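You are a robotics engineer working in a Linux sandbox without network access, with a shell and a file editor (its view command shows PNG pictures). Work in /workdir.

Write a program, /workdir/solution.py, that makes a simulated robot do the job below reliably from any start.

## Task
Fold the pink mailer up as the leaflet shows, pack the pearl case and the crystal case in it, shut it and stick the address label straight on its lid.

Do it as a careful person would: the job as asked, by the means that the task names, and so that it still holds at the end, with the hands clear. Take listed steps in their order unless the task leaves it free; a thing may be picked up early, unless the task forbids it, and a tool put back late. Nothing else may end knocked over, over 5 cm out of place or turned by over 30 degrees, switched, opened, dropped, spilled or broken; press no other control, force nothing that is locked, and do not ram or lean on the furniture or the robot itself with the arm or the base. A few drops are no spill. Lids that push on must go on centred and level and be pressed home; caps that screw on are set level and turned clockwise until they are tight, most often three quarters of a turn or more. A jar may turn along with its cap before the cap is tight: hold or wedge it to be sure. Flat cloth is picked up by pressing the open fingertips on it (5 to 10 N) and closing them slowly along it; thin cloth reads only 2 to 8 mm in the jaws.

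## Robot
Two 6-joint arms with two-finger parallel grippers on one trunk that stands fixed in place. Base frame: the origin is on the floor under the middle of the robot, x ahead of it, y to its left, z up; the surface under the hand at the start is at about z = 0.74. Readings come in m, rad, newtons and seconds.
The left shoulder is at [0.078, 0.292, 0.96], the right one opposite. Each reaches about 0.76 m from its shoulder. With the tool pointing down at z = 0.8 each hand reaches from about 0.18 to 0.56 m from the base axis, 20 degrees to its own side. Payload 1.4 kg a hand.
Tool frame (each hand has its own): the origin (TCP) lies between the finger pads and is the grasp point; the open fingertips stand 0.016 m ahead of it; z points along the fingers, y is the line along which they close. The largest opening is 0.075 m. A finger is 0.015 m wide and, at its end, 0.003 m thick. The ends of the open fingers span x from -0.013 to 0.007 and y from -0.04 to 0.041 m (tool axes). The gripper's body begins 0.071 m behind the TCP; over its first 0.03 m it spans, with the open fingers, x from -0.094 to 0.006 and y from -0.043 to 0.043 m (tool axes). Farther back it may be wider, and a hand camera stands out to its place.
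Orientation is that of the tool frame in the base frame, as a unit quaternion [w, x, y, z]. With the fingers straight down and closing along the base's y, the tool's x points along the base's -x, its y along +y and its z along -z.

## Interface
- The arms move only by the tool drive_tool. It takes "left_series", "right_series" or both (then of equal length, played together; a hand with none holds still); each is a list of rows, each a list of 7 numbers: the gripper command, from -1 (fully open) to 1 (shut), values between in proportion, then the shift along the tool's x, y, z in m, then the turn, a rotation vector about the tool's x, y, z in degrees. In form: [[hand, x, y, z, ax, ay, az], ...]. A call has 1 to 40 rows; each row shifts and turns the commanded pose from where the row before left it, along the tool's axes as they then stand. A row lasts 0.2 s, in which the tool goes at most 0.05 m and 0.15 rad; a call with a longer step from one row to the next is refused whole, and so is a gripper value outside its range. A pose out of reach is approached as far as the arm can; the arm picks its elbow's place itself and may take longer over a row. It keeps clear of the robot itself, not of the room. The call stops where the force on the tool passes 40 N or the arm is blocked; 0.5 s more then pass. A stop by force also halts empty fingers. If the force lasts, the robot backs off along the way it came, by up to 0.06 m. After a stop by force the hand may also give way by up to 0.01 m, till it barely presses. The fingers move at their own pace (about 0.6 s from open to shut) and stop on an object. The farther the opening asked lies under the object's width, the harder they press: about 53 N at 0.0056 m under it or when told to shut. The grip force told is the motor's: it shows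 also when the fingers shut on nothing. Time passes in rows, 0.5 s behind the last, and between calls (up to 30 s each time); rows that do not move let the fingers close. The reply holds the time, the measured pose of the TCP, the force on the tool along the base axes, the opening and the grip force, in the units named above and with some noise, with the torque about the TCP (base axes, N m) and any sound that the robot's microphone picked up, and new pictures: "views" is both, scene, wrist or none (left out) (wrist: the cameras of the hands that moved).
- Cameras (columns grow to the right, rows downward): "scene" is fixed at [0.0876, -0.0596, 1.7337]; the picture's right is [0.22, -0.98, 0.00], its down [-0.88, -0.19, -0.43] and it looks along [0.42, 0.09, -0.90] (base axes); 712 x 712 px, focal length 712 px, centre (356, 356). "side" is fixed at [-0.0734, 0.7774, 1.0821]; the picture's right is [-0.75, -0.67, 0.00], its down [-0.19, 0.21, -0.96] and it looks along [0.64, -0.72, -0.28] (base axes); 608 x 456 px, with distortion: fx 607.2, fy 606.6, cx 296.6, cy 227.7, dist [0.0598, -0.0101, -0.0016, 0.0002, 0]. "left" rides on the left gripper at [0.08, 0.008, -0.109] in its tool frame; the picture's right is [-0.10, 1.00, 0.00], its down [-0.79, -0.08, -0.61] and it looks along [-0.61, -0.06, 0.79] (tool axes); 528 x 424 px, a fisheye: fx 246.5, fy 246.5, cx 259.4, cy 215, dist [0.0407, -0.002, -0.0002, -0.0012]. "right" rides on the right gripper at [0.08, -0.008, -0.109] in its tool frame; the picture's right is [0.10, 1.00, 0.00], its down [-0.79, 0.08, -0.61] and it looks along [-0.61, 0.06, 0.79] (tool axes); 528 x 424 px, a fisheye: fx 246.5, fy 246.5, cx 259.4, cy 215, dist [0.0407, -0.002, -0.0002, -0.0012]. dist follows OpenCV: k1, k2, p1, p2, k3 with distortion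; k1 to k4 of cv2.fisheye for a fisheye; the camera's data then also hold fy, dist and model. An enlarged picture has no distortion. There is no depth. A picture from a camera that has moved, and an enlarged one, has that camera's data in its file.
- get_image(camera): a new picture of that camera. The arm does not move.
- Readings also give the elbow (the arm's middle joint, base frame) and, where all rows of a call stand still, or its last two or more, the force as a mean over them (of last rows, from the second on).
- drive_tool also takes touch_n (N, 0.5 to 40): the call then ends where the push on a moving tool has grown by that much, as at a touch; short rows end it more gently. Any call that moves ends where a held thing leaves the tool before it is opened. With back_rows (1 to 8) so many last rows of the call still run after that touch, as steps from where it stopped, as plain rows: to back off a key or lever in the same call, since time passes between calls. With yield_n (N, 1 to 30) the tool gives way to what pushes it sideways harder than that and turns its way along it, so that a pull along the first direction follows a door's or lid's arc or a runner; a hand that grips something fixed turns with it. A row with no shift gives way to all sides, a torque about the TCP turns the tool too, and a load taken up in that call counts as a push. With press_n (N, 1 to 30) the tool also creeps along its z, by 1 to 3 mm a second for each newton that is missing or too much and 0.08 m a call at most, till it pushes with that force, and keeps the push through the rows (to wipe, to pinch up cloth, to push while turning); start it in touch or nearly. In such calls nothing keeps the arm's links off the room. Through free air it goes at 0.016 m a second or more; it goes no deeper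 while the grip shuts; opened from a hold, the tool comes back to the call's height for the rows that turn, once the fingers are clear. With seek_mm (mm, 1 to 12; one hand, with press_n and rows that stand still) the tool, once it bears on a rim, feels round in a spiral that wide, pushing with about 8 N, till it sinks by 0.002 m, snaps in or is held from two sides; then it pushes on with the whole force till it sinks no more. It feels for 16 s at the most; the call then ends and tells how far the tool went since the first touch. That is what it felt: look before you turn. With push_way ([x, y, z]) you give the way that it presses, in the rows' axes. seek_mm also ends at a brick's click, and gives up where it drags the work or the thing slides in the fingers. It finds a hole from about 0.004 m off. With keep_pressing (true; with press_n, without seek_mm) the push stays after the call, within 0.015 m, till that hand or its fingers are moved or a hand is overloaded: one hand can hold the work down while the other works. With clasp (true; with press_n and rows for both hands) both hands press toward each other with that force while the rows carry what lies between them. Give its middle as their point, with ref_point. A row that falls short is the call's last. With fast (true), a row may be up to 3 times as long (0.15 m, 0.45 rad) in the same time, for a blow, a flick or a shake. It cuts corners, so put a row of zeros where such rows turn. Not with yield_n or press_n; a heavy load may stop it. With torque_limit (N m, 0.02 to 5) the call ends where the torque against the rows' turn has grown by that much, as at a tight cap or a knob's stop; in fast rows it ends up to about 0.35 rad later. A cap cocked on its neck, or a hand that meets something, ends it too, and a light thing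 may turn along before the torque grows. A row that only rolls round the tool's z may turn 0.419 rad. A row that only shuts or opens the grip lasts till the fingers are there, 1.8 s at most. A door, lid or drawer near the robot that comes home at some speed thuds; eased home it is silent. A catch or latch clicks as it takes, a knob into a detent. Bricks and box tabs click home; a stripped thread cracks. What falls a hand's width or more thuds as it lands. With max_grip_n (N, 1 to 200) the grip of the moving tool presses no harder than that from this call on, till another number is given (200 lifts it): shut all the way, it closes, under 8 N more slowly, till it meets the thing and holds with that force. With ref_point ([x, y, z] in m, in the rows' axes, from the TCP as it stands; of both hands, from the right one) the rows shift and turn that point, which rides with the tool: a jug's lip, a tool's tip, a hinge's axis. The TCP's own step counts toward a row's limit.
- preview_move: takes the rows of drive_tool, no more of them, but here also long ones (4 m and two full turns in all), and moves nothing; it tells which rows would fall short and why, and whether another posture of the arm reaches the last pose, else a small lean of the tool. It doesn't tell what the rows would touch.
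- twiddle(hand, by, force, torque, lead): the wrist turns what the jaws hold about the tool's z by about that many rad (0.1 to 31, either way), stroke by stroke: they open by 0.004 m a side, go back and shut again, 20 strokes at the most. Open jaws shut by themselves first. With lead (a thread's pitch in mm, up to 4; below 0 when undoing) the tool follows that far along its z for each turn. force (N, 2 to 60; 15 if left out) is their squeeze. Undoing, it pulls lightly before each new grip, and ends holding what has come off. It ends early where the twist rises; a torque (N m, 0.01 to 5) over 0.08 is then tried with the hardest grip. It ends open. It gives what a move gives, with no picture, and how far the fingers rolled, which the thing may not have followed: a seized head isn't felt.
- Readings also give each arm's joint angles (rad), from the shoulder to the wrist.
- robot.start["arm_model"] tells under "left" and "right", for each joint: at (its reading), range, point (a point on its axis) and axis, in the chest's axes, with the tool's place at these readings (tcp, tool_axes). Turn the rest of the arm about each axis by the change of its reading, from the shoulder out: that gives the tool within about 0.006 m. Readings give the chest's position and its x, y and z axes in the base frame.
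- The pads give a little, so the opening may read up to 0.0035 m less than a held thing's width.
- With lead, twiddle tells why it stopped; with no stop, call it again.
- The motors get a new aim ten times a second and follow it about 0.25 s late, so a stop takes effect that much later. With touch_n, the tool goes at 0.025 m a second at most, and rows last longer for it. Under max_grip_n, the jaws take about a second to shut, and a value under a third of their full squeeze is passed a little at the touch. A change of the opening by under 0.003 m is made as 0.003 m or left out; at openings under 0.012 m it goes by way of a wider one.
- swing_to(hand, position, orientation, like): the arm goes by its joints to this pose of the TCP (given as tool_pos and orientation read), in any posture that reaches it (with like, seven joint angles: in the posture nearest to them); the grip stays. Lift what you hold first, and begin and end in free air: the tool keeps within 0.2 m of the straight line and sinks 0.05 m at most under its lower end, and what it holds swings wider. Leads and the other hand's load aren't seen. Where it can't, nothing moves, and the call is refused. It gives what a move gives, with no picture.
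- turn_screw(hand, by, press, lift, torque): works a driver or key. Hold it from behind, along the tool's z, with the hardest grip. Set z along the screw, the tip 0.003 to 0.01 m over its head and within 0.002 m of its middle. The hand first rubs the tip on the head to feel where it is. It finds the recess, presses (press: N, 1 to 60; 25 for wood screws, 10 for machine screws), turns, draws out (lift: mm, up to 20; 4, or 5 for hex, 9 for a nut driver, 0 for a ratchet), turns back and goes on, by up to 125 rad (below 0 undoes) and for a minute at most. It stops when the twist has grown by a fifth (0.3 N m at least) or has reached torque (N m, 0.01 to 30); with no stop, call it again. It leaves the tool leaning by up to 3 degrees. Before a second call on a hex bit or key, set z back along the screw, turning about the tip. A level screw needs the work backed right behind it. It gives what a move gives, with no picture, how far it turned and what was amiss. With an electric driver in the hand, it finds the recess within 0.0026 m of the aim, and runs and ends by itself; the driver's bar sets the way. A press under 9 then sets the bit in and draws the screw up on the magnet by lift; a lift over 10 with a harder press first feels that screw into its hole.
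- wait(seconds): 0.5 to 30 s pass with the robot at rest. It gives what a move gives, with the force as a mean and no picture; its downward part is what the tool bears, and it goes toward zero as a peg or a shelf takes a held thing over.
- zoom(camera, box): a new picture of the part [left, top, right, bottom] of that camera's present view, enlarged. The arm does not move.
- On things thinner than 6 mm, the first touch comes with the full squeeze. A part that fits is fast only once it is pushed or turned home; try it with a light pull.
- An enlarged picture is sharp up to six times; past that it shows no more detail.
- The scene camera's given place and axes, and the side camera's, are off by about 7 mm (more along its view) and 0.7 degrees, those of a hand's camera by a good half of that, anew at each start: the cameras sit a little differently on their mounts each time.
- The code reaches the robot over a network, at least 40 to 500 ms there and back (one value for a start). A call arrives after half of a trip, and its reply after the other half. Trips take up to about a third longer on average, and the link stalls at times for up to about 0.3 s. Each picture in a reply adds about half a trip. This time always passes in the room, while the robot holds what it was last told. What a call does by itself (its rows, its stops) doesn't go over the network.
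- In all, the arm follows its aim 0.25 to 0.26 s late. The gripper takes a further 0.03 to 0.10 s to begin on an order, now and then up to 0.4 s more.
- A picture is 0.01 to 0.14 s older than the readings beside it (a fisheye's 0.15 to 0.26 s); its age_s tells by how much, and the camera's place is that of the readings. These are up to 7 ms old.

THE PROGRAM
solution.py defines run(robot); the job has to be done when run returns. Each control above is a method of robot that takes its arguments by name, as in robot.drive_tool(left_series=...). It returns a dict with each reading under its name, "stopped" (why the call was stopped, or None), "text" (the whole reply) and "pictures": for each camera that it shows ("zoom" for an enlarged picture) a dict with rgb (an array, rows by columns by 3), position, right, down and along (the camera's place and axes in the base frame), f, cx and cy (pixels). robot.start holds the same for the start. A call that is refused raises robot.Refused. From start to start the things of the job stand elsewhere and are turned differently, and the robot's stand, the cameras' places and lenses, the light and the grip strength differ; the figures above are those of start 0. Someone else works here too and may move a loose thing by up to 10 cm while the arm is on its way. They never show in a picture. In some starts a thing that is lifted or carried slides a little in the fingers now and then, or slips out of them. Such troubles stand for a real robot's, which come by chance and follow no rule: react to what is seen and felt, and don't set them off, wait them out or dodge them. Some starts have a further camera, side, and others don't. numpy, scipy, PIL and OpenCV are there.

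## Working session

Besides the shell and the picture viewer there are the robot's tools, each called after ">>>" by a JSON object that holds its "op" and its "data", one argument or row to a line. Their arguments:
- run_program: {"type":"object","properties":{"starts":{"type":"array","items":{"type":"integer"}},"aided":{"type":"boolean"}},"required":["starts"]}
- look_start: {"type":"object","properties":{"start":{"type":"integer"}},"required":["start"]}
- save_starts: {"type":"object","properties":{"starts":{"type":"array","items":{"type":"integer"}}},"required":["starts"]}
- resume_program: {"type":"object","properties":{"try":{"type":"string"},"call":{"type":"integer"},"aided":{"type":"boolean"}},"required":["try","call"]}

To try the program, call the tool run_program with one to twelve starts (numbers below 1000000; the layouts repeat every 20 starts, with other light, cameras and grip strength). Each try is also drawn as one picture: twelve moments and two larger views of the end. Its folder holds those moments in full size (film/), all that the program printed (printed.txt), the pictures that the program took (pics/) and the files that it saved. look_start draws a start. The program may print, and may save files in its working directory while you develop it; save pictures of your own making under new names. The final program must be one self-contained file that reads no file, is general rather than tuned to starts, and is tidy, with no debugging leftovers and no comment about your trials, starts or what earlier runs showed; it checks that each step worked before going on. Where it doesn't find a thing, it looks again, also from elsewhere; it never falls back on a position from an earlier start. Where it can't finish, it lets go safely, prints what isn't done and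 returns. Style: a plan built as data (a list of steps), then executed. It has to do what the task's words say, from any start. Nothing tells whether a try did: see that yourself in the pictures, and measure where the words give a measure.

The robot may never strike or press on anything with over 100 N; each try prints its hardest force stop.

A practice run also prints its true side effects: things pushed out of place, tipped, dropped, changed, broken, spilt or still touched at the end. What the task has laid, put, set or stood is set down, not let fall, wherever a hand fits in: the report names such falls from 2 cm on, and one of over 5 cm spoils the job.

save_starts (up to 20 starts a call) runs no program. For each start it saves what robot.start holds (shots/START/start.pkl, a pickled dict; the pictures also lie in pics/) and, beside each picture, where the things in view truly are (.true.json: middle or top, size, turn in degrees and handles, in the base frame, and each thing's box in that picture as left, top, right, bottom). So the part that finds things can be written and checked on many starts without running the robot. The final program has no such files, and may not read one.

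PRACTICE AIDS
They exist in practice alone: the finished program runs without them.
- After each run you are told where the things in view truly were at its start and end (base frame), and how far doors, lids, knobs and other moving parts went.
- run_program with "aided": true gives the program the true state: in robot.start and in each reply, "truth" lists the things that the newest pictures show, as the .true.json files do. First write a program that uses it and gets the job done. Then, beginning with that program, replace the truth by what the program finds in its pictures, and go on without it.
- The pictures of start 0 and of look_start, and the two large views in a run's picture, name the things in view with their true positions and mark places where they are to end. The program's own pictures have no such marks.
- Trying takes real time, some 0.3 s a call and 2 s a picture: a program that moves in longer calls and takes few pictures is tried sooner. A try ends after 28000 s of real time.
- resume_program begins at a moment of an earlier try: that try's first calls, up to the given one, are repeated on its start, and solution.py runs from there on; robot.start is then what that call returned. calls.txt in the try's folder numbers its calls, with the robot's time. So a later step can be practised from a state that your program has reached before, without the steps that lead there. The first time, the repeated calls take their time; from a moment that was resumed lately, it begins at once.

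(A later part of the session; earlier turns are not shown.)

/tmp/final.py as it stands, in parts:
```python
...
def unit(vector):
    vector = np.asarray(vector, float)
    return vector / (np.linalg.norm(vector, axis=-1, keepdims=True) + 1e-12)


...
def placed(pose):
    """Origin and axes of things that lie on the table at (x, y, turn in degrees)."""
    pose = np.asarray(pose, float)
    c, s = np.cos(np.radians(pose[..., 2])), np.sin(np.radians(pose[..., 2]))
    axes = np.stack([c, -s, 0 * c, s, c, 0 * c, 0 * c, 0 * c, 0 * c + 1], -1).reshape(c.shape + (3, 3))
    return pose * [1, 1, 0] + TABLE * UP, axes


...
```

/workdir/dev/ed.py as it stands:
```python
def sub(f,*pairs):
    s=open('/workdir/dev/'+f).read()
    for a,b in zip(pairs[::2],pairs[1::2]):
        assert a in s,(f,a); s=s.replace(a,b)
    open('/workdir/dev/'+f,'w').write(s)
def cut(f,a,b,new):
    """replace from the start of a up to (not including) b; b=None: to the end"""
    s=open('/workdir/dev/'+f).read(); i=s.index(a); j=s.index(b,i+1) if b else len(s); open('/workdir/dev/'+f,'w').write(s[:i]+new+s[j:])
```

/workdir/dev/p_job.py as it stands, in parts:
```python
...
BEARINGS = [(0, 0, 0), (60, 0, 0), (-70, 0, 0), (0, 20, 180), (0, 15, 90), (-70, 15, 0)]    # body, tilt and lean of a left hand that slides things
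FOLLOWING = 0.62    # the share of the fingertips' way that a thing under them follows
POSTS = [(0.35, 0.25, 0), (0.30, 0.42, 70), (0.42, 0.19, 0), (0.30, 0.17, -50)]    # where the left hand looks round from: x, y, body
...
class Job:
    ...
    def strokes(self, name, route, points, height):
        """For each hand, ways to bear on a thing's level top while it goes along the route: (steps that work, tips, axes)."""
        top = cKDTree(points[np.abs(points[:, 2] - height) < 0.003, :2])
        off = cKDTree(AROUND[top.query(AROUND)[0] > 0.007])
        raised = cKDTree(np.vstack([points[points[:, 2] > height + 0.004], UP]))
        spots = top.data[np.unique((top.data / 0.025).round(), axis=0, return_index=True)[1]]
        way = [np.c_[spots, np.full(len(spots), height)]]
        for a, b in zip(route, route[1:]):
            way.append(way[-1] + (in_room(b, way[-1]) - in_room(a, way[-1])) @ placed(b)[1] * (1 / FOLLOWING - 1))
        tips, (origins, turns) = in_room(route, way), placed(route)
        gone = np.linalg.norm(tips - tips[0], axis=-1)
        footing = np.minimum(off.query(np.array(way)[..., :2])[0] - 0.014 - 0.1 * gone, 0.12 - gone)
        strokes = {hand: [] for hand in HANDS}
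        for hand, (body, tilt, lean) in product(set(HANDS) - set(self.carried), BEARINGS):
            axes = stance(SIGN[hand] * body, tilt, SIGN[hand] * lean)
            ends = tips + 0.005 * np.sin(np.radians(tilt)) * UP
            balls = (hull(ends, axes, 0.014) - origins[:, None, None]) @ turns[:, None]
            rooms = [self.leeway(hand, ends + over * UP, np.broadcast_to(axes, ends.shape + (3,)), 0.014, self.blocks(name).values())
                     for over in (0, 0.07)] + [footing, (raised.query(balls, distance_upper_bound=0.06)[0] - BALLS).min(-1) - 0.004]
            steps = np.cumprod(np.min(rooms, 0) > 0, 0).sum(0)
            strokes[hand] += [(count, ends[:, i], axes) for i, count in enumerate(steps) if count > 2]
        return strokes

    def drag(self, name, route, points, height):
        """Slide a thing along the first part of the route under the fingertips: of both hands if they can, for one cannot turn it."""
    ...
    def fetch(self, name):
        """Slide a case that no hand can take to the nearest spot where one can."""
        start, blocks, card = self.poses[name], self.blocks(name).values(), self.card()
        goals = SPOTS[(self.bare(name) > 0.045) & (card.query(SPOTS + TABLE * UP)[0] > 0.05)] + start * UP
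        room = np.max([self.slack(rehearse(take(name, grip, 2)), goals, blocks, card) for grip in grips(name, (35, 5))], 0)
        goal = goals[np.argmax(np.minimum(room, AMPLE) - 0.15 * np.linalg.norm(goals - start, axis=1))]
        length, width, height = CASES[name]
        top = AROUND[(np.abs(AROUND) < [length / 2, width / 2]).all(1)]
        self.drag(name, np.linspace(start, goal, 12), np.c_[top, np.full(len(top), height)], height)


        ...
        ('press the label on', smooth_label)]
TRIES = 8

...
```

```bash
cd /workdir/dev; ./sm 124_start9 | sed 's/{pinch[^}]*}//; s/clickclick/cc/g; s/{in label \([^ ]*\) [^}]*}/<\1>/g' | cut -c1-620; grep -n "room\|TROUBLE\|stow\|drag\|look\|step" ../runs/124_start97/log.txt | sed -n '/step 8/,$p' | cut -c1-170 | head -60
```

```text
124_start90 d #3 Sc T[197:crystal case is not in fingers] Sc d d d #13 cc #14 cc #16 gL[575:-0.6,-0.9,0.0 q0.51] #20 T[678:left hand has missed its hold] #21  d {note left on feeder 0.0} #22 <21,1,0.3> #23 <21,1,0.2> d L[788:d-37,6,1 q0.69] L[801:d0,0,-0 q0.69] <21,1,0.2> {END OK} [801 calls]
124_start91 #3 Sp d #5 Sc d d #13 cc #14 cc #19 gR[595:-2.7,5.7,0.0 q0.75] #21  d {note left on feeder 0.0} #22 <21,-1,-0.4> #23 <21,-1,-0.4> d <22,-2,-0.3> {END OK} [724 calls]
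124_start92 ddddd #9 Sp d d #10 Sc T[313:crystal case is not in fingers] Sc #11 gL[405:-5.6,-1.0,0.0 q0.85] #13 cc #14 cc #15 {at pearl n4 e-1,-0,2.8 q0.65} {at pearl n8 e-2,2,-1.5 q0.66} gL[572:2.4,10.6,0.0 q0.81] #20 L[735:d-0,-0,-0 q0.67] #21  d L[761:d32,4,8 q0.72] {note left on feeder 0.0} #22 <24,-2,-0.0> #23 <24,-2,-0.1> d L[809:d-37,2,-2 q0.71] <23,-2,0.0> {END OK} [822 calls]
124_start93 d #4 Sp d dd #13 cc #14 cc #21  d {note left on feeder 0.37} #22 <26,4,-0.3> #23 <26,4,-0.3> d <26,3,-0.2> {END OK} [694 calls]
124_start94 dddddd #13 cc #14 cc #16 gL[451:2.0,0.3,0.0 q0.54] #21  {note left on feeder 0.25} #22 <20,2,-0.0> #23 <20,2,-0.0> <20,2,-0.0> {END OK} [634 calls]
124_start95 ddd #13 cc #14 cc #21  d {note left on feeder 0.0} #22 <18,3,0.2> #23 <19,3,0.2> d L[615:d-40,3,1 q0.80] <18,2,0.1> {END OK} [628 calls]
124_start96 ddd #8 ![211:row 14 (left hand): force on tool passed its limit at 40 N (] T[211:a hand was stopped: stopped in row 14 (left hand): force on ] #13 cc #14 cc #21  d L[599:d31,17,2 q0.71] {note left on feeder 0.21} #22 <17,1,-0.5> #23 <17,1,-0.5> d <17,1,-0.5> {END OK} [660 calls]
124_start97 #2 d L[80:d3,33,-2 q0.84] gL[82:0.5,0.1,0.0 q0.44] d #4 gL[123:-0.0,0.4,0.0 q0.49] #5 gL[138:-0.6,0.3,0.0 q0.29] T[138:mailer is not where it was] gL[146:-0.5,0.2,0.0 q0.35] #8 d d T[232:front 9] #9 Sc ![268:row 5 (left hand): held thing left tool; commanded pose is n] T[268:a hand was stopped: stopped in row 5 (left hand): held thing] Sc F ![305:"left hand out of reach, approached as far as arm can: row 1] T[305:a pose lies out of left arm's reach] F ![318:"left hand out of reach, approached as far as arm can: row 1] T[318:a pose lies out of left arm's reach] F F F F F F F F F F F F F F F F T[565:the
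124_start98 d #3 Sp d dd #8 d d T[287:front 6] ![298:"left hand out of reach, approached as far as arm can: row 2] T[298:a pose lies out of left arm's reach] d #13 cc #14 cc #16 Sc ![597:heard: thud, row 6 (left hand): held thing left tool; comman] T[597:a hand was held up on its way: stopped in row 6 (left hand):] Sc #19 gR[716:-3.7,5.5,0.0 q0.74] #20 L[760:d-1,-0,-0 q0.68] #21  {note left on feeder 0.0} #22 <18,-1,-0.0> #23 <18,-1,-0.1> d <18,-1,0.0> {END OK} [835 calls]
124_start99 d #3 ![110:row 5 (right hand): held thing left tool; commanded pose is ] d #5 d L[158:d39,-5,-5 q0.91] dd #13 T[365:left hand has missed its hold] cc #14 cc #20 L[611:d0,-0,0 q0.67] #21  d L[637:d29,-7,-1 q0.66] {note left on feeder 0.24} #22 L[670:d-1,0,-0 q0.67] <19,0,-0.1> #23 L[674:d0,-0,-0 q0.68] <19,0,-0.0> d L[685:d-41,3,1 q0.74] <18,-0,0.1> {END OK} [698 calls]
74:[193] === step 8 lift the front wall cpu 29 mb 430
75:[193]   room [  0.302   0.012 -90.271] -> [   0.31    0.02 -126.  ] rating 14
76:[193]   drag mailer 10 of 10 [('left', array([0.25, 0.1 , 0.74]), array([-0.5, -0.9,  0. ])), ('right', array([ 0.44, -0.03,  0.74]), array([-0.9,  0. , -0.3]))]
77:[204]   look 290,4,-123 d-20,-16,3 e-1,-1,0.2 q0.88 
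78:[204]   room [   0.29     0.004 -122.803] -> [   0.31    0.02 -126.  ] rating 14
79:[204]   drag mailer 4 of 4 [('left', array([0.33, 0.13, 0.74]), array([-1.,  0.,  0.])), ('right', array([ 0.45, -0.1 ,  0.74]), array([-1.,  0.,  0.]))]
80:[215]   look 320,23,-126 d10,3,0 e-1,-1,0.1 q0.88 
88:[232]   look 316,25,-126 d-3,2,0 e-2,-1,0.3 q0.81 f=9
89:[232]   TROUBLE the front stands at 9 degrees
90:[236]   look 316,25,-126 d0,0,-0 e-2,-1,0.3 q0.85 f=9
98:[253]   look 316,26,-126 d-1,1,-0 e-1,-1,0.2 q0.83 f=19
99:[253] === step 9 raise the front wall cpu 46 mb 430
100:[253]   room [   0.316    0.026 -125.756] -> [  0.32   0.12 -90.  ] rating 7
103:[258]   stow crystal case [  0.355   0.291 -37.766] Grip(hand='left', body=0, lean=20, width=np.float64(46.0)) [0.425 0.45  0.   ]
110:[268]   TROUBLE a hand was stopped: stopped in row 5 (left hand): the held thing left the tool; the commanded pose is now the measured one
111:[273]   look 316,26,-126 d-0,-0,0 e-1,-1,0.2 q0.78 f=19
112:[273]   room [   0.316    0.026 -125.75 ] -> [  0.32   0.12 -90.  ] rating 7
115:[280]   stow crystal case [  0.353   0.29  141.694] Grip(hand='left', body=180, lean=20, width=np.float64(46.0)) [  0.425   0.45  160.   ]
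124:[299]   look 316,26,-126 d0,0,-0 e-1,-1,0.2 q0.84 
125:[299]   room [   0.316    0.026 -125.751] -> [  0.32   0.06 -96.  ] rating 6
127:[304]   drag pearl case 12 of 12 [('left', array([0.2 , 0.23, 0.76]), array([-0.3,  0.9,  0.1]))]
129:[305]   TROUBLE a pose lies out of the left arm's reach
130:[312]   look 316,26,-126 d0,0,0 e-1,-1,0.3 q0.85 f=19
131:[312]   room [   0.316    0.026 -125.743] -> [  0.32   0.06 -96.  ] rating 6
133:[317]   drag pearl case 12 of 12 [('left', array([0.2 , 0.26, 0.76]), array([-0.3,  0.9,  0.1]))]
135:[318]   TROUBLE a pose lies out of the left arm's reach
136:[325]   look 316,26,-126 d-0,0,0 e-1,-1,0.3 q0.87 f=19
137:[325]   room [   0.316    0.026 -125.743] -> [  0.32   0.06 -96.  ] rating 6
139:[330]   drag pearl case 3 of 12 [('left', array([0.22, 0.24, 0.76]), array([-0.3,  0.9,  0. ]))]
140:[340]   look 316,26,-126 d0,-0,-0 e-1,-1,0.2 q0.81 
141:[340]   room [   0.316    0.026 -125.758] -> [  0.32   0.06 -96.  ] rating 6
143:[345]   drag pearl case 3 of 12 [('left', array([0.22, 0.24, 0.76]), array([-0.3,  0.9,  0. ]))]
144:[355]   look 316,26,-126 d-0,0,0 e-1,-1,0.2 q0.81 
145:[355]   room [   0.316    0.026 -125.753] -> [  0.32   0.06 -96.  ] rating 6
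147:[360]   drag pearl case 3 of 12 [('left', array([0.22, 0.24, 0.76]), array([-0.3,  0.9,  0. ]))]
148:[370]   look 316,26,-126 d0,-0,0 e-1,-1,0.3 q0.81 
149:[370]   room [   0.316    0.026 -125.75 ] -> [  0.32   0.06 -96.  ] rating 6
151:[375]   drag pearl case 3 of 12 [('left', array([0.22, 0.24, 0.76]), array([-0.3,  0.9,  0. ]))]
152:[385]   look 316,26,-126 d0,0,0 e-1,-1,0.3 q0.83 
153:[385]   room [   0.316    0.026 -125.748] -> [  0.32   0.06 -96.  ] rating 6
155:[390]   drag pearl case 3 of 12 [('left', array([0.22, 0.24, 0.76]), array([-0.3,  0.9,  0. ]))]
156:[400]   look 316,26,-126 d-0,-0,-0 e-1,-1,0.2 q0.81 
157:[400]   room [   0.316    0.026 -125.754] -> [  0.32   0.06 -96.  ] rating 6
159:[405]   drag pearl case 3 of 12 [('left', array([0.22, 0.24, 0.76]), array([-0.3,  0.9,  0. ]))]
160:[415]   look 316,26,-126 d-0,0,0 e-1,-1,0.2 q0.81 
161:[415]   room [   0.316    0.026 -125.751] -> [  0.32   0.06 -96.  ] rating 6
163:[420]   drag pearl case 3 of 12 [('left', array([0.22, 0.24, 0.76]), array([-0.3,  0.9,  0. ]))]
164:[430]   look 316,26,-126 d0,0,-0 e-1,-1,0.2 q0.84 
165:[430]   room [   0.316    0.026 -125.752] -> [  0.32   0.06 -96.  ] rating 6
167:[435]   drag pearl case 3 of 12 [('left', array([0.22, 0.24, 0.76]), array([-0.3,  0.9,  0. ]))]
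168:[445]   look 316,26,-126 d0,-0,0 e-1,-1,0.3 q0.81 
169:[445]   room [   0.316    0.026 -125.749] -> [  0.32   0.06 -96.  ] rating 6
171:[450]   drag pearl case 3 of 12 [('left', array([0.22, 0.24, 0.76]), array([-0.3,  0.9,  0. ]))]
172:[460]   look 316,26,-126 d0,0,-0 e-1,-1,0.2 q0.80 
173:[460]   room [   0.316    0.026 -125.756] -> [  0.32   0.06 -96.  ] rating 6
175:[465]   drag pearl case 3 of 12 [('left', array([0.22, 0.24, 0.76]), array([-0.3,  0.9,  0. ]))]
176:[475]   look 316,26,-126 d-0,-0,0 e-1,-1,0.3 q0.84 
177:[475]   room [   0.316    0.026 -125.744] -> [  0.32   0.06 -96.  ] rating 6
179:[480]   drag pearl case 3 of 12 [('left', array([0.22, 0.24, 0.76]), array([-0.3,  0.9,  0. ]))]
180:[490]   look 316,26,-126 d0,0,-0 e-1,-1,0.2 q0.80 
```

```bash
cd /workdir/dev; W=260 ./seg 124_start97 253 345 | cut -c1-260; grep -n "room\|TROUBLE\|stow\|drag\|step" ../runs/124_start97/log.txt | sed -n '/\[565/,$p' | cut -c1-170 | awk '{k=$2$3$4$5; if(k!=p && k!=q) print; q=p; p=k}' | head -40; cat g_room.py
```

```text
[253] look 316,26,-126 d-1,1,-0 e-1,-1,0.2 q0.83 f=19
[253] === step 9 raise the front wall cpu 46 mb 430
[253] room [   0.316    0.026 -125.756] -> [  0.32   0.12 -90.  ] rating 7
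[258] at cryst n4 e-2,-3,0.2 q0.93
[258] at pearl n4 e-1,-2,-1.6 q0.90
[258] stow crystal case [  0.355   0.291 -37.766] Grip(hand='left', body=0, lean=20, width=np.float64(46.0)) [0.425 0.45  0.   ]
[261] gL -1.3,2.1,0.0 q0.82
[265] . l L -237,-123,23 e 1,0,-0 F -0.2,0.1,-0.9 g68  | box -2,0,1 -0 t0 
[266] . l L -237,-123,6 e 1,1,1 F 0.2,0.1,0.6 g68  | box -2,0,1 -0 t0 
[267] . l L -236,-123,6 e 2,1,1 F 0.1,-0.2,-0.1 g45  | box -2,0,1 -0 t0 
[268] !! ['stopped in row 5 (left hand): the held thing left the tool; the commanded pose is now the measured one']
[268] . l L -235,-125,89 e 0,0,0 F 0.8,-0.2,-0.1 g24  | box -2,0,1 -0 t0 
[268] TROUBLE a hand was stopped: stopped in row 5 (left hand): the held thing left the tool; the commanded pose is now the measured one
[273] look 316,26,-126 d-0,-0,0 e-1,-1,0.2 q0.78 f=19
[273] room [   0.316    0.026 -125.75 ] -> [  0.32   0.12 -90.  ] rating 7
[280] at cryst n4 e-2,-3,-1.3 q0.93
[280] at pearl n4 e-1,-2,-1.5 q0.90
[280] stow crystal case [  0.353   0.29  141.694] Grip(hand='left', body=180, lean=20, width=np.float64(46.0)) [  0.425   0.45  160.   ]
[283] gL 1.4,-3.0,0.0 q0.82
[284] . l L -236,-124,23 e -0,0,0 F -0.0,0.6,1.2 g68  | box -2,0,1 -0 t0 
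[285] . l L -237,-124,5 e -1,0,0 F -0.3,-0.5,0.5 g68  | box -2,0,1 -0 t0 
[286] . l L -235,-123,5 e 0,1,0 F -0.8,0.1,0.6 g45  | box -2,0,1 -0 t0 
[287] . l L -236,-125,88 e 0,-1,-2 F 0.9,-0.7,-0.6 g45  | box -2,0,1 -0 t0 
[292] . l L -408,-158,15 e 0,1,0 F -1.0,-0.1,-0.7 g45  | box -2,0,1 -0 t0 
[293] . l L -406,-160,4 e 2,-1,-1 F -0.8,-0.3,0.5 g45  | box -2,0,1 -0 t0 
[294] . l L -408,-158,100 e 0,1,-0 F -0.3,0.3,-0.9 g55  | box -2,0,1 -0 t0 
[299] look 316,26,-126 d0,0,-0 e-1,-1,0.2 q0.84 
[299] room [   0.316    0.026 -125.751] -> [  0.32   0.06 -96.  ] rating 6
[304] at pearl n4 e-1,-2,-1.5 q0.90
[304] drag pearl case 12 of 12 [('left', array([0.2 , 0.23, 0.76]), array([-0.3,  0.9,  0.1]))]
[305] !! ["left hand out of reach, approached as far as the arm can: row 12 (row 12: the arm would meet the robot's body; short by 0.006 m and 0.035 rad)"]
[305] TROUBLE a pose lies out of the left arm's reach
[312] look 316,26,-126 d0,0,0 e-1,-1,0.3 q0.85 f=19
[312] room [   0.316    0.026 -125.743] -> [  0.32   0.06 -96.  ] rating 6
[317] at pearl n4 e-1,-2,-1.5 q0.90
[317] drag pearl case 12 of 12 [('left', array([0.2 , 0.26, 0.76]), array([-0.3,  0.9,  0.1]))]
[318] !! ["left hand out of reach, approached as far as the arm can: row 13 (row 13: the arm would meet the robot's body; short by 0.019 m and 0.052 rad)"]
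[318] TROUBLE a pose lies out of the left arm's reach
[325] look 316,26,-126 d-0,0,0 e-1,-1,0.3 q0.87 f=19
[325] room [   0.316    0.026 -125.743] -> [  0.32   0.06 -96.  ] rating 6
[330] at pearl n4 e-1,-2,-1.4 q0.90
[330] drag pearl case 3 of 12 [('left', array([0.22, 0.24, 0.76]), array([-0.3,  0.9,  0. ]))]
[340] look 316,26,-126 d0,-0,-0 e-1,-1,0.2 q0.81 
[340] room [   0.316    0.026 -125.758] -> [  0.32   0.06 -96.  ] rating 6
[345] at pearl n4 e-1,-2,-1.5 q0.90
[345] drag pearl case 3 of 12 [('left', array([0.22, 0.24, 0.76]), array([-0.3,  0.9,  0. ]))]
201:[565]   TROUBLE there is no room to work on the mailer
203:[569]   room [   0.316    0.026 -125.75 ] -> [  0.32   0.06 -96.  ] rating 6
205:[574]   drag pearl case 3 of 12 [('left', array([0.22, 0.24, 0.76]), array([-0.3,  0.9,  0. ]))]
267:[809]   TROUBLE there is no room to work on the mailer
269:[813]   room [   0.316    0.026 -125.753] -> [  0.32   0.06 -96.  ] rating 6
271:[818]   drag pearl case 3 of 12 [('left', array([0.22, 0.24, 0.76]), array([-0.3,  0.9,  0. ]))]
333:[1053]   TROUBLE there is no room to work on the mailer
335:[1057]   room [   0.316    0.026 -125.75 ] -> [  0.32   0.06 -96.  ] rating 6
337:[1062]   drag pearl case 3 of 12 [('left', array([0.22, 0.24, 0.76]), array([-0.3,  0.9,  0. ]))]
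399:[1298]   TROUBLE there is no room to work on the mailer
401:[1302]   room [   0.316    0.026 -125.754] -> [  0.32   0.06 -90.  ] rating 4
403:[1307]   drag pearl case 3 of 12 [('left', array([0.23, 0.23, 0.76]), array([-0.3,  0.9,  0. ]))]
419:[1367]   stow pearl case [  0.23    0.243 103.426] Grip(hand='left', body=180, lean=-15, width=np.float64(42.0)) [  0.25   0.4  100.  ]
426:[1378]   TROUBLE a hand was held up on its way: stopped in row 10 (left hand): the held thing left the tool; the commanded pose is now the measured one


# ---------------------------------------------------------------- the room that the hands have

Block = namedtuple('Block', 'pose size foot', defaults=(0.0,))
BEAM = [Block((0.085, 0, 0), (0.17, 0.86, 0.085), 0.06), Block((0.0, 0, 0), (0.18, 0.3, 0.6))] + [
    Block((0.078, y, 0), (0.09, 0.1, 0.15), 0.14) for y in (-0.292, 0.292)]
HULL = np.array(  # balls that fill the hand: x, y, z from the fingertips' middle, radius (mm), and which finger they ride on
    [(85, 0, -134, 20, 0), (40, 0, -138, 9, 0), (-43, 0, -125, 30, 0), (-43, 0, -190, 34, 0)]
    + [(x, side * 35, z, 15, 0) for side in (-1, 1) for x, z in ((-3, -98), (-44, -98), (-84, -93))]
    + [(x, side * y, z, r, side) for side in (-1, 1) for x, y, z, r in (
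        (1, 1, -4, 5), (1, 3, -24, 7), (-20, 3, -24, 6), (-2, 7, -48, 11), (-44, 7, -52, 10), (-4, 8, -76, 14), (-82, 8, -78, 15))], float)
BALLS = HULL[:, 3] / 1000
FINGERTIPS = HULL[:, 2] > -10
LEAN_BACK = 0.45    # how far things on the table lean away from the robot per m of height; the leaflet does so by more


def hull(tips, axes, gaps):
    """The middles of the hand's balls."""
    local = HULL[:, :3] / 1000 + np.asarray(gaps)[..., None, None] / 2 * HULL[:, 4:] * Y
    return tips[..., None, :] + local @ np.swapaxes(axes, -1, -2)


def apart(arms, poses):
    """How far the two hands and wrists are from each other at these poses: {hand: (tips, axes, gaps)}."""
    balls = []
    for hand, (tips, axes, gaps) in poses.items():
        (_, _, joint, wrist, _), _ = arms[hand].chain(arms[hand].posture(tips, axes))
        motor = unit(np.cross(wrist - joint, np.cross(UP, wrist - arms[hand].foot)))
        balls.append(np.concatenate([hull(tips, axes, gaps), np.stack([joint, wrist, wrist + 0.07 * motor], -2)], -2))
    radii = np.r_[BALLS, 0.038, 0.036, 0.036]
    gaps = np.linalg.norm(balls[0][..., None, :] - balls[1][..., None, :, :], axis=-1) - radii[:, None] - radii
    return np.nan_to_num(gaps, nan=1.0).min((-1, -2))


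def from_blocks(blocks, points):
    """How far points are from the nearest of these upright blocks; negative inside."""
    least = np.full(points.shape[:-1], 1.0)
    for pose, size, foot in blocks:
        origin, axes = placed(pose)
        out = np.abs((points - origin) @ axes - (foot + size[2] / 2) * UP) - np.array(size) / 2
        least = np.minimum(least, np.linalg.norm(np.maximum(out, 0), axis=-1) + np.minimum(out.max(-1), 0))
    return least


def depth_in(mask):
    """How far each cell of the map lies inside the mask; negative outside."""
    return (distance_transform_edt(mask) - distance_transform_edt(~mask)) * CELL


def on_map(chart, points):
    return map_coordinates(chart, np.moveaxis(points[..., :2] - GRID[0, 0, :2], -1, 0) / CELL, order=1, mode='nearest')


def disc(radius):
    return cv2.getStructuringElement(cv2.MORPH_ELLIPSE, (2 * int(radius / CELL) + 1,) * 2)


class Room:
    """A map of the bare table top, and the things on it that must not be touched."""

    def __init__(self, views, mailer, feeder):
        self.feeder = feeder
        bare = np.any([view.from_above(view.colours.wood) > 0.5 for view in views], 0).astype(np.uint8)
        bare = cv2.morphologyEx(bare, cv2.MORPH_OPEN, disc(0.005))
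        corners = (in_room(mailer, np.c_[OUTLINE, 0 * OUTLINE[:, 0]]) - GRID[0, 0])[:, 1::-1] / CELL
        blank = cv2.fillPoly(np.zeros_like(bare), [corners.round().astype(np.int32)], 1)
        _, parts = cv2.connectedComponents(bare | cv2.dilate(blank, disc(0.005)) | (from_blocks([feeder], GRID) < 0.02))
        top = cv2.morphologyEx((parts == parts[blank > 0][0]).astype(np.uint8), cv2.MORPH_CLOSE, disc(0.045)) > 0
        self.top = depth_in(top)
        self.open = depth_in(top | (GRID[..., 0] < 0.3))

    def clearance(self, points):
        """How far points are from the feeder, from the robot's body and from whatever else stands on the table."""
        footing = points - LEAN_BACK * (points[..., 2:] - TABLE) * unit(points * [1, 1, 0])
        return np.minimum(from_blocks(BEAM + [self.feeder], points), np.maximum(on_map(self.open, points), on_map(self.open, footing)))
```

View /workdir/runs/124_start97/film.png

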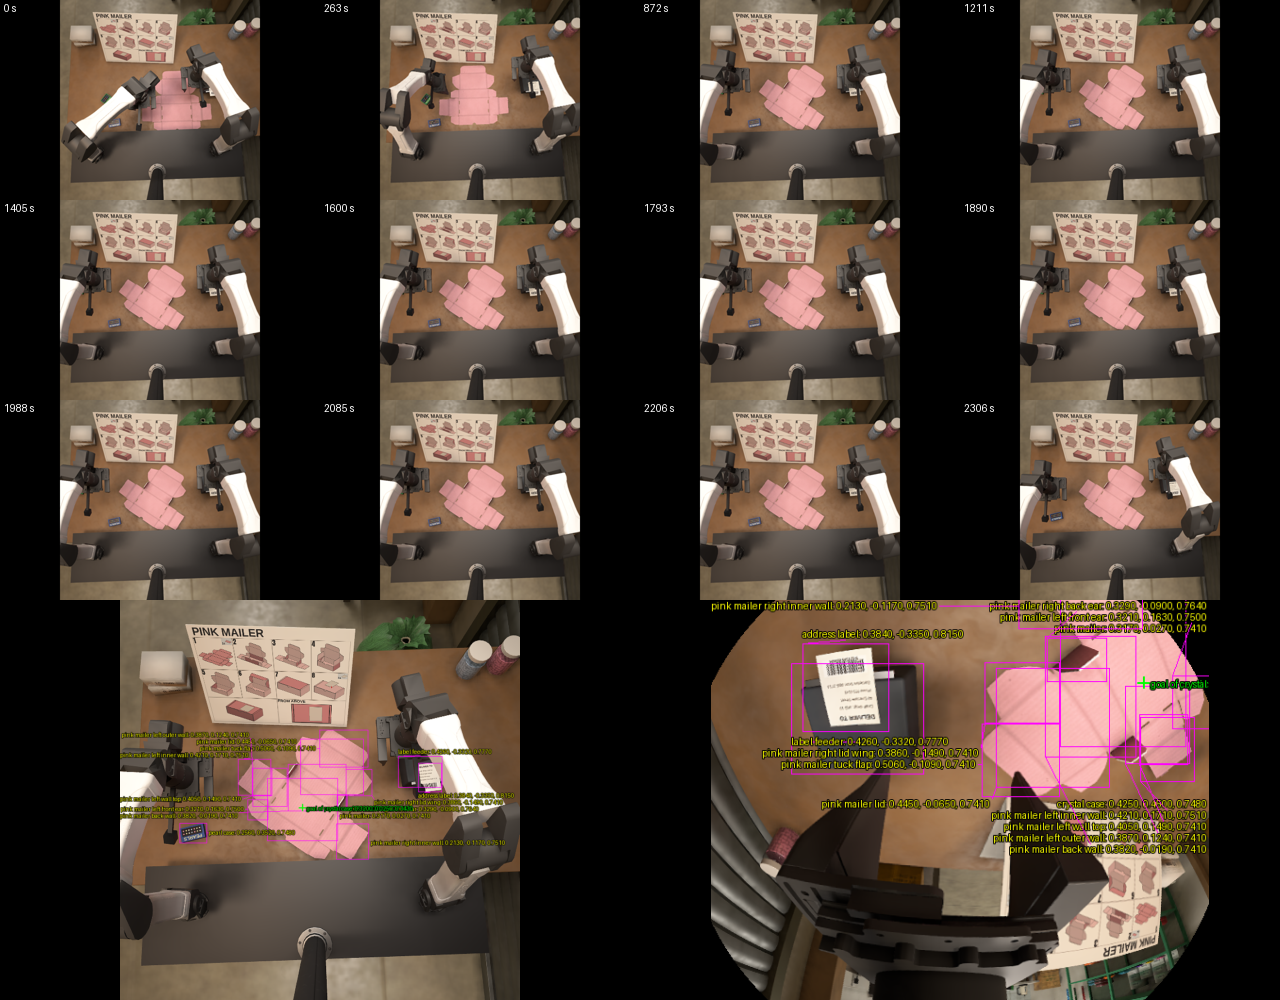

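```bash
cd /workdir/dev; grep -A8 "drag [pc]" ../runs/1[012]*/log.txt | grep -v 124_start97 | grep "drag [pc]\|at [pc]\|stow\|pack" | cut -c9-200 | head -30; grep -n "TROUBLE\|stow\|GIVEN\|Trace" ../runs/124_start97/log.txt | tail -5 | cut -c1-200; cat dry | head -70
```

```text
113_start65/log.txt:[536]   drag pearl case 12 of 12 [('left', array([0.48, 0.2 , 0.76]), array([-0.5, -0.9,  0. ]))]
113_start65/log.txt-[551]   at pearl n4 e-4,-1,0.3 q0.95
113_start65/log.txt-[551]   pack pearl case 0.00287736877420975 Grip(hand='left', body=0, lean=35, width=np.float64(42.0))
120_start77/log.txt:[259]   drag pearl case 11 of 12 [('left', array([0.2 , 0.23, 0.76]), array([-0.3,  0.9,  0.1]))]
120_start77/log.txt-[272]   at pearl n4 e-2,-2,-0.4 q0.89
120_start77/log.txt:[272]   drag pearl case 3 of 12 [('left', array([0.22, 0.24, 0.76]), array([-0.3,  0.9,  0.1]))]
120_start77/log.txt-[287]   at pearl n4 e-2,-1,0.1 q0.90
120_start77/log.txt:[287]   drag pearl case 11 of 12 [('left', array([0.2 , 0.27, 0.76]), array([-0.3,  0.9,  0.1]))]
120_start77/log.txt-[302]   at pearl n4 e-2,-2,-0.6 q0.92
120_start77/log.txt-[302]   stow pearl case [ 0.27   0.286 96.42 ] Grip(hand='left', body=180, lean=35, width=np.float64(42.0)) [  0.275   0.4   120.   ]
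333:[1053]   TROUBLE there is no room to work on the mailer
399:[1298]   TROUBLE there is no room to work on the mailer
419:[1367]   stow pearl case [  0.23    0.243 103.426] Grip(hand='left', body=180, lean=-15, width=np.float64(42.0)) [  0.25   0.4  100.  ]
426:[1378]   TROUBLE a hand was held up on its way: stopped in row 10 (left hand): the held thing left the tool; the commanded pose is now the measured one
427:[1378] GIVEN UP
#!/usr/bin/env python3
"""dry [-v] layouts..: run solution.py against a mock robot that tracks perfectly (log in /tmp/dryN/log.txt)"""
import re,sys,os,pickle,copy,json,glob,numpy as np,zlib,base64,time
from scipy.spatial.transform import Rotation as Ro
class M:
    class Refused(Exception): pass
    def __init__(s):
        s.start=dict(S); s.r={k:v for k,v in S.items() if k!='pictures'}; s.width=None
        if G['RESUME']: s.r.update(pickle.loads(zlib.decompress(base64.b64decode(G['RESUME'])))[0]['rig']['reading'])
        else: s.start['truth']=[t for f in glob.glob(f'/workdir/shots/{L}/pics/*.true.json') for t in json.load(open(f))['things']]
    def rep(s,**k): return dict(s.r,text='',stopped=None,**k)
    def drive_tool(s,**k):
        for h in('left','right'):
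            if h+'_series' not in k: continue
            w,x,y,z=s.r[h+'_orientation']; R=Ro.from_quat([x,y,z,w]).as_matrix(); p=np.array(s.r[h+'_tool_pos'])
            assert len(k[h+'_series'])<=40
            for row in k[h+'_series']:
                assert np.linalg.norm(row[1:4])<=0.05 and np.linalg.norm(row[4:])<=8.59,row
                p=p+R@row[1:4]; R=R@Ro.from_rotvec(row[4:],degrees=True).as_matrix()
            x,y,z,w=Ro.from_matrix(R).as_quat(); s.r[h+'_orientation']=[w,x,y,z]; s.r[h+'_tool_pos']=list(p); s.r[h+'_finger_gap']=(1-row[0])*0.0375
        return s.rep(pictures={})
    def get_image(s,camera): return s.rep(pictures={camera:S['pictures'][camera]})
    def zoom(s,camera,box): return s.rep(pictures={'zoom':S['pictures'][camera]})
    def swing_to(s,hand,position,orientation,like=None): s.r[hand+'_orientation']=orientation; s.r[hand+'_tool_pos']=position; return s.rep()
    def wait(s,seconds): return s.rep()
    def preview_move(s,**k): return s.rep()
def survey(job):
    g=type('g',(),G); job.poses['mailer']=g.tpose('mailer'); l=g.tpose('address label'); job.poses['label']=l
    for n in g.CASES: job.poses[n]=g.tpose(n)
    job.room=g.Room(list(job.rig.lenses.values()),job.poses['mailer'],g.Block(l+0.0428*g.heading(l[2]+90),(0.12,0.118,0.075)))
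    job.rig.travel({h:job.rig.direct(h,job.lookout(h)) for h in g.HANDS})
def look(s,bent=None): s.angles=s.angles|(bent or {}); return s.close_views()
src=open('/workdir/solution.py').read()
for L in [int(a) for a in sys.argv[1:] if a!='-v'] or [15]:
    os.makedirs(f'/tmp/dry{L}',exist_ok=True); os.chdir(f'/tmp/dry{L}'); os.system('rm -f ./*')
    G={'__name__':'sol','DRY':True}; exec(compile(src,'solution.py','exec'),G); S=pickle.load(open(f'/workdir/shots/{L}/start.pkl','rb'))
    G['PLAN'][:2]=[('m',lambda j:0),('s',survey)]; G['Job'].holds=G['Job'].expect=lambda *a,**k:1; G['Job'].look=look; G['Job'].hold=lambda s,seconds:setattr(s.rig,'clicks',s.rig.clicks+2*(G['STEP'][0] in(13,14))); G['Job'].locate=lambda s,*a,**k:list(s.look_round()); G['Job'].glance=G['borne_out']=lambda *a,**k:0; G['label_on_lid']=lambda j:np.array([20,2.5]); t0=time.time()
    G['run'](M()); t=open('log.txt').read(); out=[]
    for l in t.split('\n'):
        w=l.split()
        if '=== step' in l: st=w[3]
        elif '  room ' in l: p=np.array(l.split('->')[1].split('rating')[0].strip(' []').split(),float); out.append(f'{st}:{p[0]*100:.0f},{p[1]*100:.0f},{p[2]:.0f}r{w[-1]}')
        elif '  drag ' in l and 'case' in l: out.append('F'+w[2][0])
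        elif 'TROUBLE' in l: out.append(f'T{st}('+l.split('TROUBLE')[1][:50]+')')
        elif '  pinch' in l: out.append('P'+re.sub('[^-0-9,]|^.*?=','',l).replace(',,',',')+l.split("'")[1][0])
        elif 'note way' in l: out.append(f'W{st}{w[3]}{w[4]}')
        elif '  stow ' in l: out.append('S'+w[2][0])
    print(L,' '.join(out),f'{time.time()-t0:.0f}s',t[t.index('Traceback'):][:300].strip() if 'Traceback' in t else 'ok')
```

```bash
cd /workdir/dev; python3 - <<'E'
import sys
sys.path.insert(0,'/workdir/dev')
from ed import *
sub('p_job.py',"""FOLLOWING = 0.62    # the share of the fingertips' way that a thing under them follows""",
"""LAGGING = {'mailer': 0.61}      # how far the fingertips slip on a thing that they slide, per m of its way""")
sub('p_job.py',"""@ placed(b)[1] * (1 / FOLLOWING - 1))""","""@ placed(b)[1] * LAGGING.get(name, 0))""")
sub('p_job.py',"""        self.drag(name, np.linspace(start, goal, 12), np.c_""","""        self.drag(name, np.linspace(start, goal + 0.03 * unit(goal - start), 12), np.c_""")
sub('p_job.py',"""        \"\"\"Slide a case that no hand can take to the nearest spot where one can.\"\"\"""","""        \"\"\"Slide a case that no hand can take to the nearest spot where one can; it lags behind the fingertips.\"\"\"""")
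sub('p_job.py',"TRIES = 8","TRIES = 12")
E
echo "TRIES=5" > x_tr.py; ./bld -r 124_start97 9 -s 10 x_tr.py
```

```text
resume: try 124_start97 call 253
built 159889
```

>>> {"op": "resume_program", "data": {
  "try": "124_start97",
  "call": 253,
  "aided": true
}}

```text
start 97: the program ran to its end; ended at 743 s after 120 calls; force stops 0; side effects: none; picture: runs/125_start97/film.png
truly, at the start (base frame, m): pink mailer middle [0.264, -0.122, 0.741], turned -91.0 degrees; pearl case middle [0.214, 0.246, 0.748], turned 99.0 degrees; pink mailer inside top [0.268, -0.122, 0.742], turned -91.0 degrees; crystal case middle [0.357, 0.294, 0.748], turned 142.0 degrees; address label middle [0.384, -0.335, 0.815], turned -86.0 degrees; pink mailer left inner wall middle [0.266, 0.057, 0.741], turned to 0.0 degrees (shut 90.0, open 0.0); pink mailer left wall top middle [0.265, 0.027, 0.741], turned to 0.0 degrees (shut 90.0, open 0.0); pink mailer right back ear middle [0.341, -0.235, 0.741], turned to 0.0 degrees (shut 90.0, open 0.0); pink mailer left outer wall middle [0.265, -0.003, 0.741], turned to -0.0 degrees (shut 90.0, open 0.0); pink mailer back wall middle [0.343, -0.123, 0.741], turned to -0.0 degrees (shut 90.0, open 0.0); pink mailer right lid wing middle [0.422, -0.226, 0.741], turned to 0.0 degrees (shut 90.0, open 0.0); pink mailer lid middle [0.421, -0.124, 0.741], turned to -0.0 degrees (shut 90.0, open 0.0); pink mailer left back ear middle [0.343, -0.011, 0.741], turned to 0.0 degrees (shut 90.0, open 0.0); pink mailer left front ear middle [0.187, -0.009, 0.741], turned to -0.0 degrees (shut 90.0, open 0.0); pink mailer right outer wall middle [0.263, -0.242, 0.741], turned to -0.0 degrees (shut 90.0, open 0.0); label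 feeder middle [0.426, -0.332, 0.777], turned -86.0 degrees
truly, at the end (base frame, m): pink mailer middle [0.323, 0.133, 0.741], turned -92.0 degrees; pearl case middle [0.264, 0.349, 0.748], turned 100.0 degrees; pink mailer inside top [0.327, 0.133, 0.743], turned -92.0 degrees; crystal case middle [0.426, 0.451, 0.748], turned 161.0 degrees; address label middle [0.384, -0.335, 0.815], turned -86.0 degrees; pink mailer left inner wall middle [0.33, 0.309, 0.755], turned to 25.4 degrees (shut 90.0, open 0.0); pink mailer left front ear middle [0.27, 0.247, 0.767], turned to -7.9 degrees (shut 90.0, open 0.0); pink mailer left wall top middle [0.329, 0.283, 0.742], turned to 1.6 degrees (shut 90.0, open 0.0); pink mailer left outer wall middle [0.328, 0.253, 0.742], turned to 0.6 degrees (shut 90.0, open 0.0); pink mailer right inner wall middle [0.316, -0.044, 0.75], turned to 18.2 degrees (shut 90.0, open 0.0); pink mailer left back ear middle [0.404, 0.218, 0.764], turned to 92.8 degrees (shut 90.0, open 0.0); label feeder middle [0.426, -0.332, 0.777], turned -86.0 degrees; pink mailer right wall top middle [0.317, -0.016, 0.741], turned to 0.3 degrees (shut 90.0, open 0.0); pink mailer right back ear middle [0.397, 0.043, 0.764], turned to 93.6 degrees (shut 90.0, open 0.0); pink mailer right outer wall middle [0.318, 0.014, 0.741], turned to 0.0 degrees (shut 90.0, open 0.0); pink mailer right lid wing middle [0.477, 0.025, 0.741], turned to 0.5 degrees (shut 90.0, open 0.0)
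truly, parts that move: pink mailer left inner wall turns from 90 (shut) to 0 (open) degrees: 0 at the start, 0 to 47.1 on the way, 25.4 at the end; pink mailer left wall top turns from 90 (shut) to 0 (open) degrees: 0 at the start, -1.9 to 2.5 on the way, 1.6 at the end; pink mailer right back ear turns from 90 (shut) to 0 (open) degrees: 0 at the start, 0 to 157.8 on the way, 93.6 at the end; pink mailer left outer wall turns from 90 (shut) to 0 (open) degrees: -0 at the start, -0.2 to 0.6 on the way, 0.6 at the end; pink mailer back wall turns from 90 (shut) to 0 (open) degrees: -0 at the start, -0.1 to 0.2 on the way, 0 at the end; pink mailer right lid wing turns from 90 (shut) to 0 (open) degrees: 0 at the start, 0 to 0.6 on the way, 0.5 at the end; pink mailer lid turns from 90 (shut) to 0 (open) degrees: -0 at the start, -0 to 0.2 on the way, -0 at the end; pink mailer left back ear turns from 90 (shut) to 0 (open) degrees: 0 at the start, 0 to 157.2 on the way, 92.8 at the end
```

```bash
cd /workdir/dev; W=200 ./lg 125_start97 | cut -c1-210 | tail -62
```

```text
/workdir/runs/125_start97
[253] === step 9 raise the front wall cpu 1 mb 105
[253]   room [   0.316    0.026 -125.756] -> [  0.32   0.12 -90.  ] rating 7
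[258]   at cryst n4 e-2,-3,-0.7 q0.93
[258]   at pearl n4 e-1,-2,-1.5 q0.90
[258]   stow crystal case [  0.355   0.291 141.308] Grip(hand='left', body=180, lean=20, width=np.float64(46.0)) [  0.425   0.45  160.   ]
[261]   gL 1.4,-1.9,0.0 q0.82
[262]     . l L -238,-124,23 e -0,-0,-0 F 0.2,-0.7,-0.2 g68  | box -2,0,1 -0 t0 f=19 lbe=93 li=20 rbe=93
[263]     . l L -238,-125,4 e 0,-1,-1 F 0.3,0.2,-0.3 g68  | box -2,0,1 -0 t0 
[264]     . l L -238,-124,4 e 0,-1,-1 F -0.1,0.3,0.0 g45  | box -2,0,1 -0 t0 
[265]   !! ['stopped in row 5 (left hand): the held thing left the tool; the commanded pose is now the measured one']
[265]     . l L -238,-124,88 e 0,0,0 F -1.0,0.5,-1.6 g24  | box -2,0,1 -0 t0 
[265]   TROUBLE a hand was stopped: stopped in row 5 (left hand): the held thing left the tool; the commanded pose is now the measured one
[270]   look 316,26,-126 d-0,-0,0 e-1,-1,0.2 q0.79 f=19
[270]   room [   0.316    0.026 -125.752] -> [  0.32   0.12 -90.  ] rating 7
[277]   at cryst n4 e-2,-3,-0.4 q0.93
[277]   at pearl n4 e-1,-2,-1.4 q0.90
[277]   stow crystal case [  0.354   0.291 140.611] Grip(hand='left', body=180, lean=20, width=np.float64(46.0)) [  0.425   0.45  160.   ]
[280]   gL 1.5,-2.8,0.0 q0.82
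[284]     . l L -236,-124,23 e 1,0,-0 F 1.3,-0.1,-0.1 g68  | box -2,0,1 -0 t0 
[285]     . l L -236,-124,5 e 1,-0,0 F -0.1,0.0,1.1 g68  | box -2,0,1 -0 t0 
[286]     . l L -236,-124,5 e 1,-0,0 F 0.7,-0.6,-1.0 g45  | box -2,0,1 -0 t0 
[287]     . l L -235,-124,88 e 2,-0,-2 F 0.1,0.8,-1.6 g45  | box -2,0,1 -0 t0 
[291]     . l L -408,-159,14 e -0,0,-1 F 0.5,-0.6,-0.6 g45  | box -2,0,1 -0 t0 ri=20
[292]     . l L -407,-160,3 e 1,-1,-2 F -0.1,-0.6,4.0 g45  | box -2,0,1 -0 t0 
[293]     . l L -409,-159,99 e -1,1,-1 F -1.9,0.9,-1.0 g55  | box -2,0,1 -0 t0 
[298]   look 316,26,-126 d-0,-0,0 e-1,-1,0.3 q0.78 
[298]   room [   0.316    0.026 -125.747] -> [  0.32   0.06 -96.  ] rating 6
[303]   at pearl n4 e-1,-2,-1.5 q0.90
[303]   drag pearl case 10 of 12 [('left', array([0.22, 0.23, 0.76]), array([-0.3,  0.9,  0. ]))]
[313]   look 316,26,-126 d0,0,-0 e-1,-1,0.2 q0.81 
[313]   room [   0.316    0.026 -125.751] -> [  0.32   0.12 -90.  ] rating 7
[318]   at pearl n4 e-2,-2,-2.3 q0.90
[318]   stow pearl case [ 0.226  0.243 98.666] Grip(hand='left', body=180, lean=-15, width=np.float64(42.0)) [  0.25   0.45 100.  ]
[321]   gL 1.4,-1.3,0.0 q0.82
[323]     . l L -124,-200,23 e 0,0,-0 F 0.2,0.2,0.0 g64  | box -2,0,1 -0 t0 
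[324]     . l L -124,-200,5 e -0,-0,0 F 1.1,0.7,0.1 g64  | box -2,0,1 -0 t0 
[325]     . l L -124,-200,5 e -0,-0,-0 F 0.9,0.9,0.2 g41  | box -2,0,1 -0 t0 
[326]     . l L -124,-199,89 e -1,1,-1 F 0.0,0.3,-1.4 g41  | box -2,0,1 -0 t0 
[327]   !! ['stopped in row 9 (left hand): the held thing left the tool; the commanded pose is now the measured one']
[327]   TROUBLE a hand was held up on its way: stopped in row 9 (left hand): the held thing left the tool; the commanded pose is now the measured one
[334]   look 316,26,-126 d0,-0,-0 e-1,-1,0.2 q0.81 f=19
[334]   room [   0.316    0.026 -125.757] -> [  0.32   0.12 -90.  ] rating 10
[334]   drag mailer 8 of 12 [('left', array([0.35, 0.04, 0.74]), array([-1.,  0.,  0.])), ('right', array([ 0.23, -0.08,  0.74]), array([-0.3, -0.9,  0. ]))]
[346]   look 290,91,-107 d-9,5,-4 e-1,-2,0.3 q0.83 lbe=98/93
[346]   room [   0.29     0.091 -106.744] -> [  0.32   0.12 -90.  ] rating 10
[346]   drag mailer 7 of 7 [('left', array([0.33, 0.17, 0.74]), array([-0.9, -0. , -0.3])), ('right', array([ 0.24, -0.04,  0.74]), array([-0.5,  0.9,  0. ]))]
[357]   look 321,131,-92 d1,11,-2 e-1,-1,0.3 q0.75 lbe=99/93 li=28
[359]   gL -1.0,0.3,0.0 q0.50
[361]   gR -1.3,-0.8,0.0 q0.82
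[362]     . r L -66,-73,57 e -1,-0,0 F 0.9,-0.4,-0.2 g75 | R 60,-4,-4 e 5,-4,-5 F 2.0,0.5,21.1 g0  | box -1,1,1 -0 t0 li=26 lt=2 ri=18
[363]     . l L -66,-72,7 e -0,1,-0 F -1.3,-0.5,0.7 g75 | R 60,-4,-4 e 5,-4,-5 F 2.8,1.1,21.5 g0  | box -1,1,1 -0 t0 
[364]     . l L -66,23,23 e -0,-1,6 F 2.9,0.3,26.8 g75 | R 59,-3,-4 e 4,-3,-5 F 3.1,3.2,19.4 g0 apart 27 | box -2,2,1 -0 t0 f=145 lfe=-19 rfe=-19
[366]     . l L -66,-26,98 e 0,-1,-1 F 0.2,-0.8,0.1 g75 | R 59,-3,-4 e 4,-3,-5 F 2.8,1.2,20.7 g0  | box -2,2,1 -0 t0 f=86 lfe=-8 rfe=-8
[367]     . r L -65,-26,98 e 1,-1,-1 F -1.2,0.2,-1.6 g75 | R 55,-1,90 e -0,-1,0 F -1.2,1.4,-1.1 g0 apart 29 | box -2,2,1 -0 t0 
[373]   look 321,132,-92 d1,1,-1 e-2,-1,-0.2 q0.76 f=85 lfe=-0/-8 lbe=99/93
[373] END OK
```

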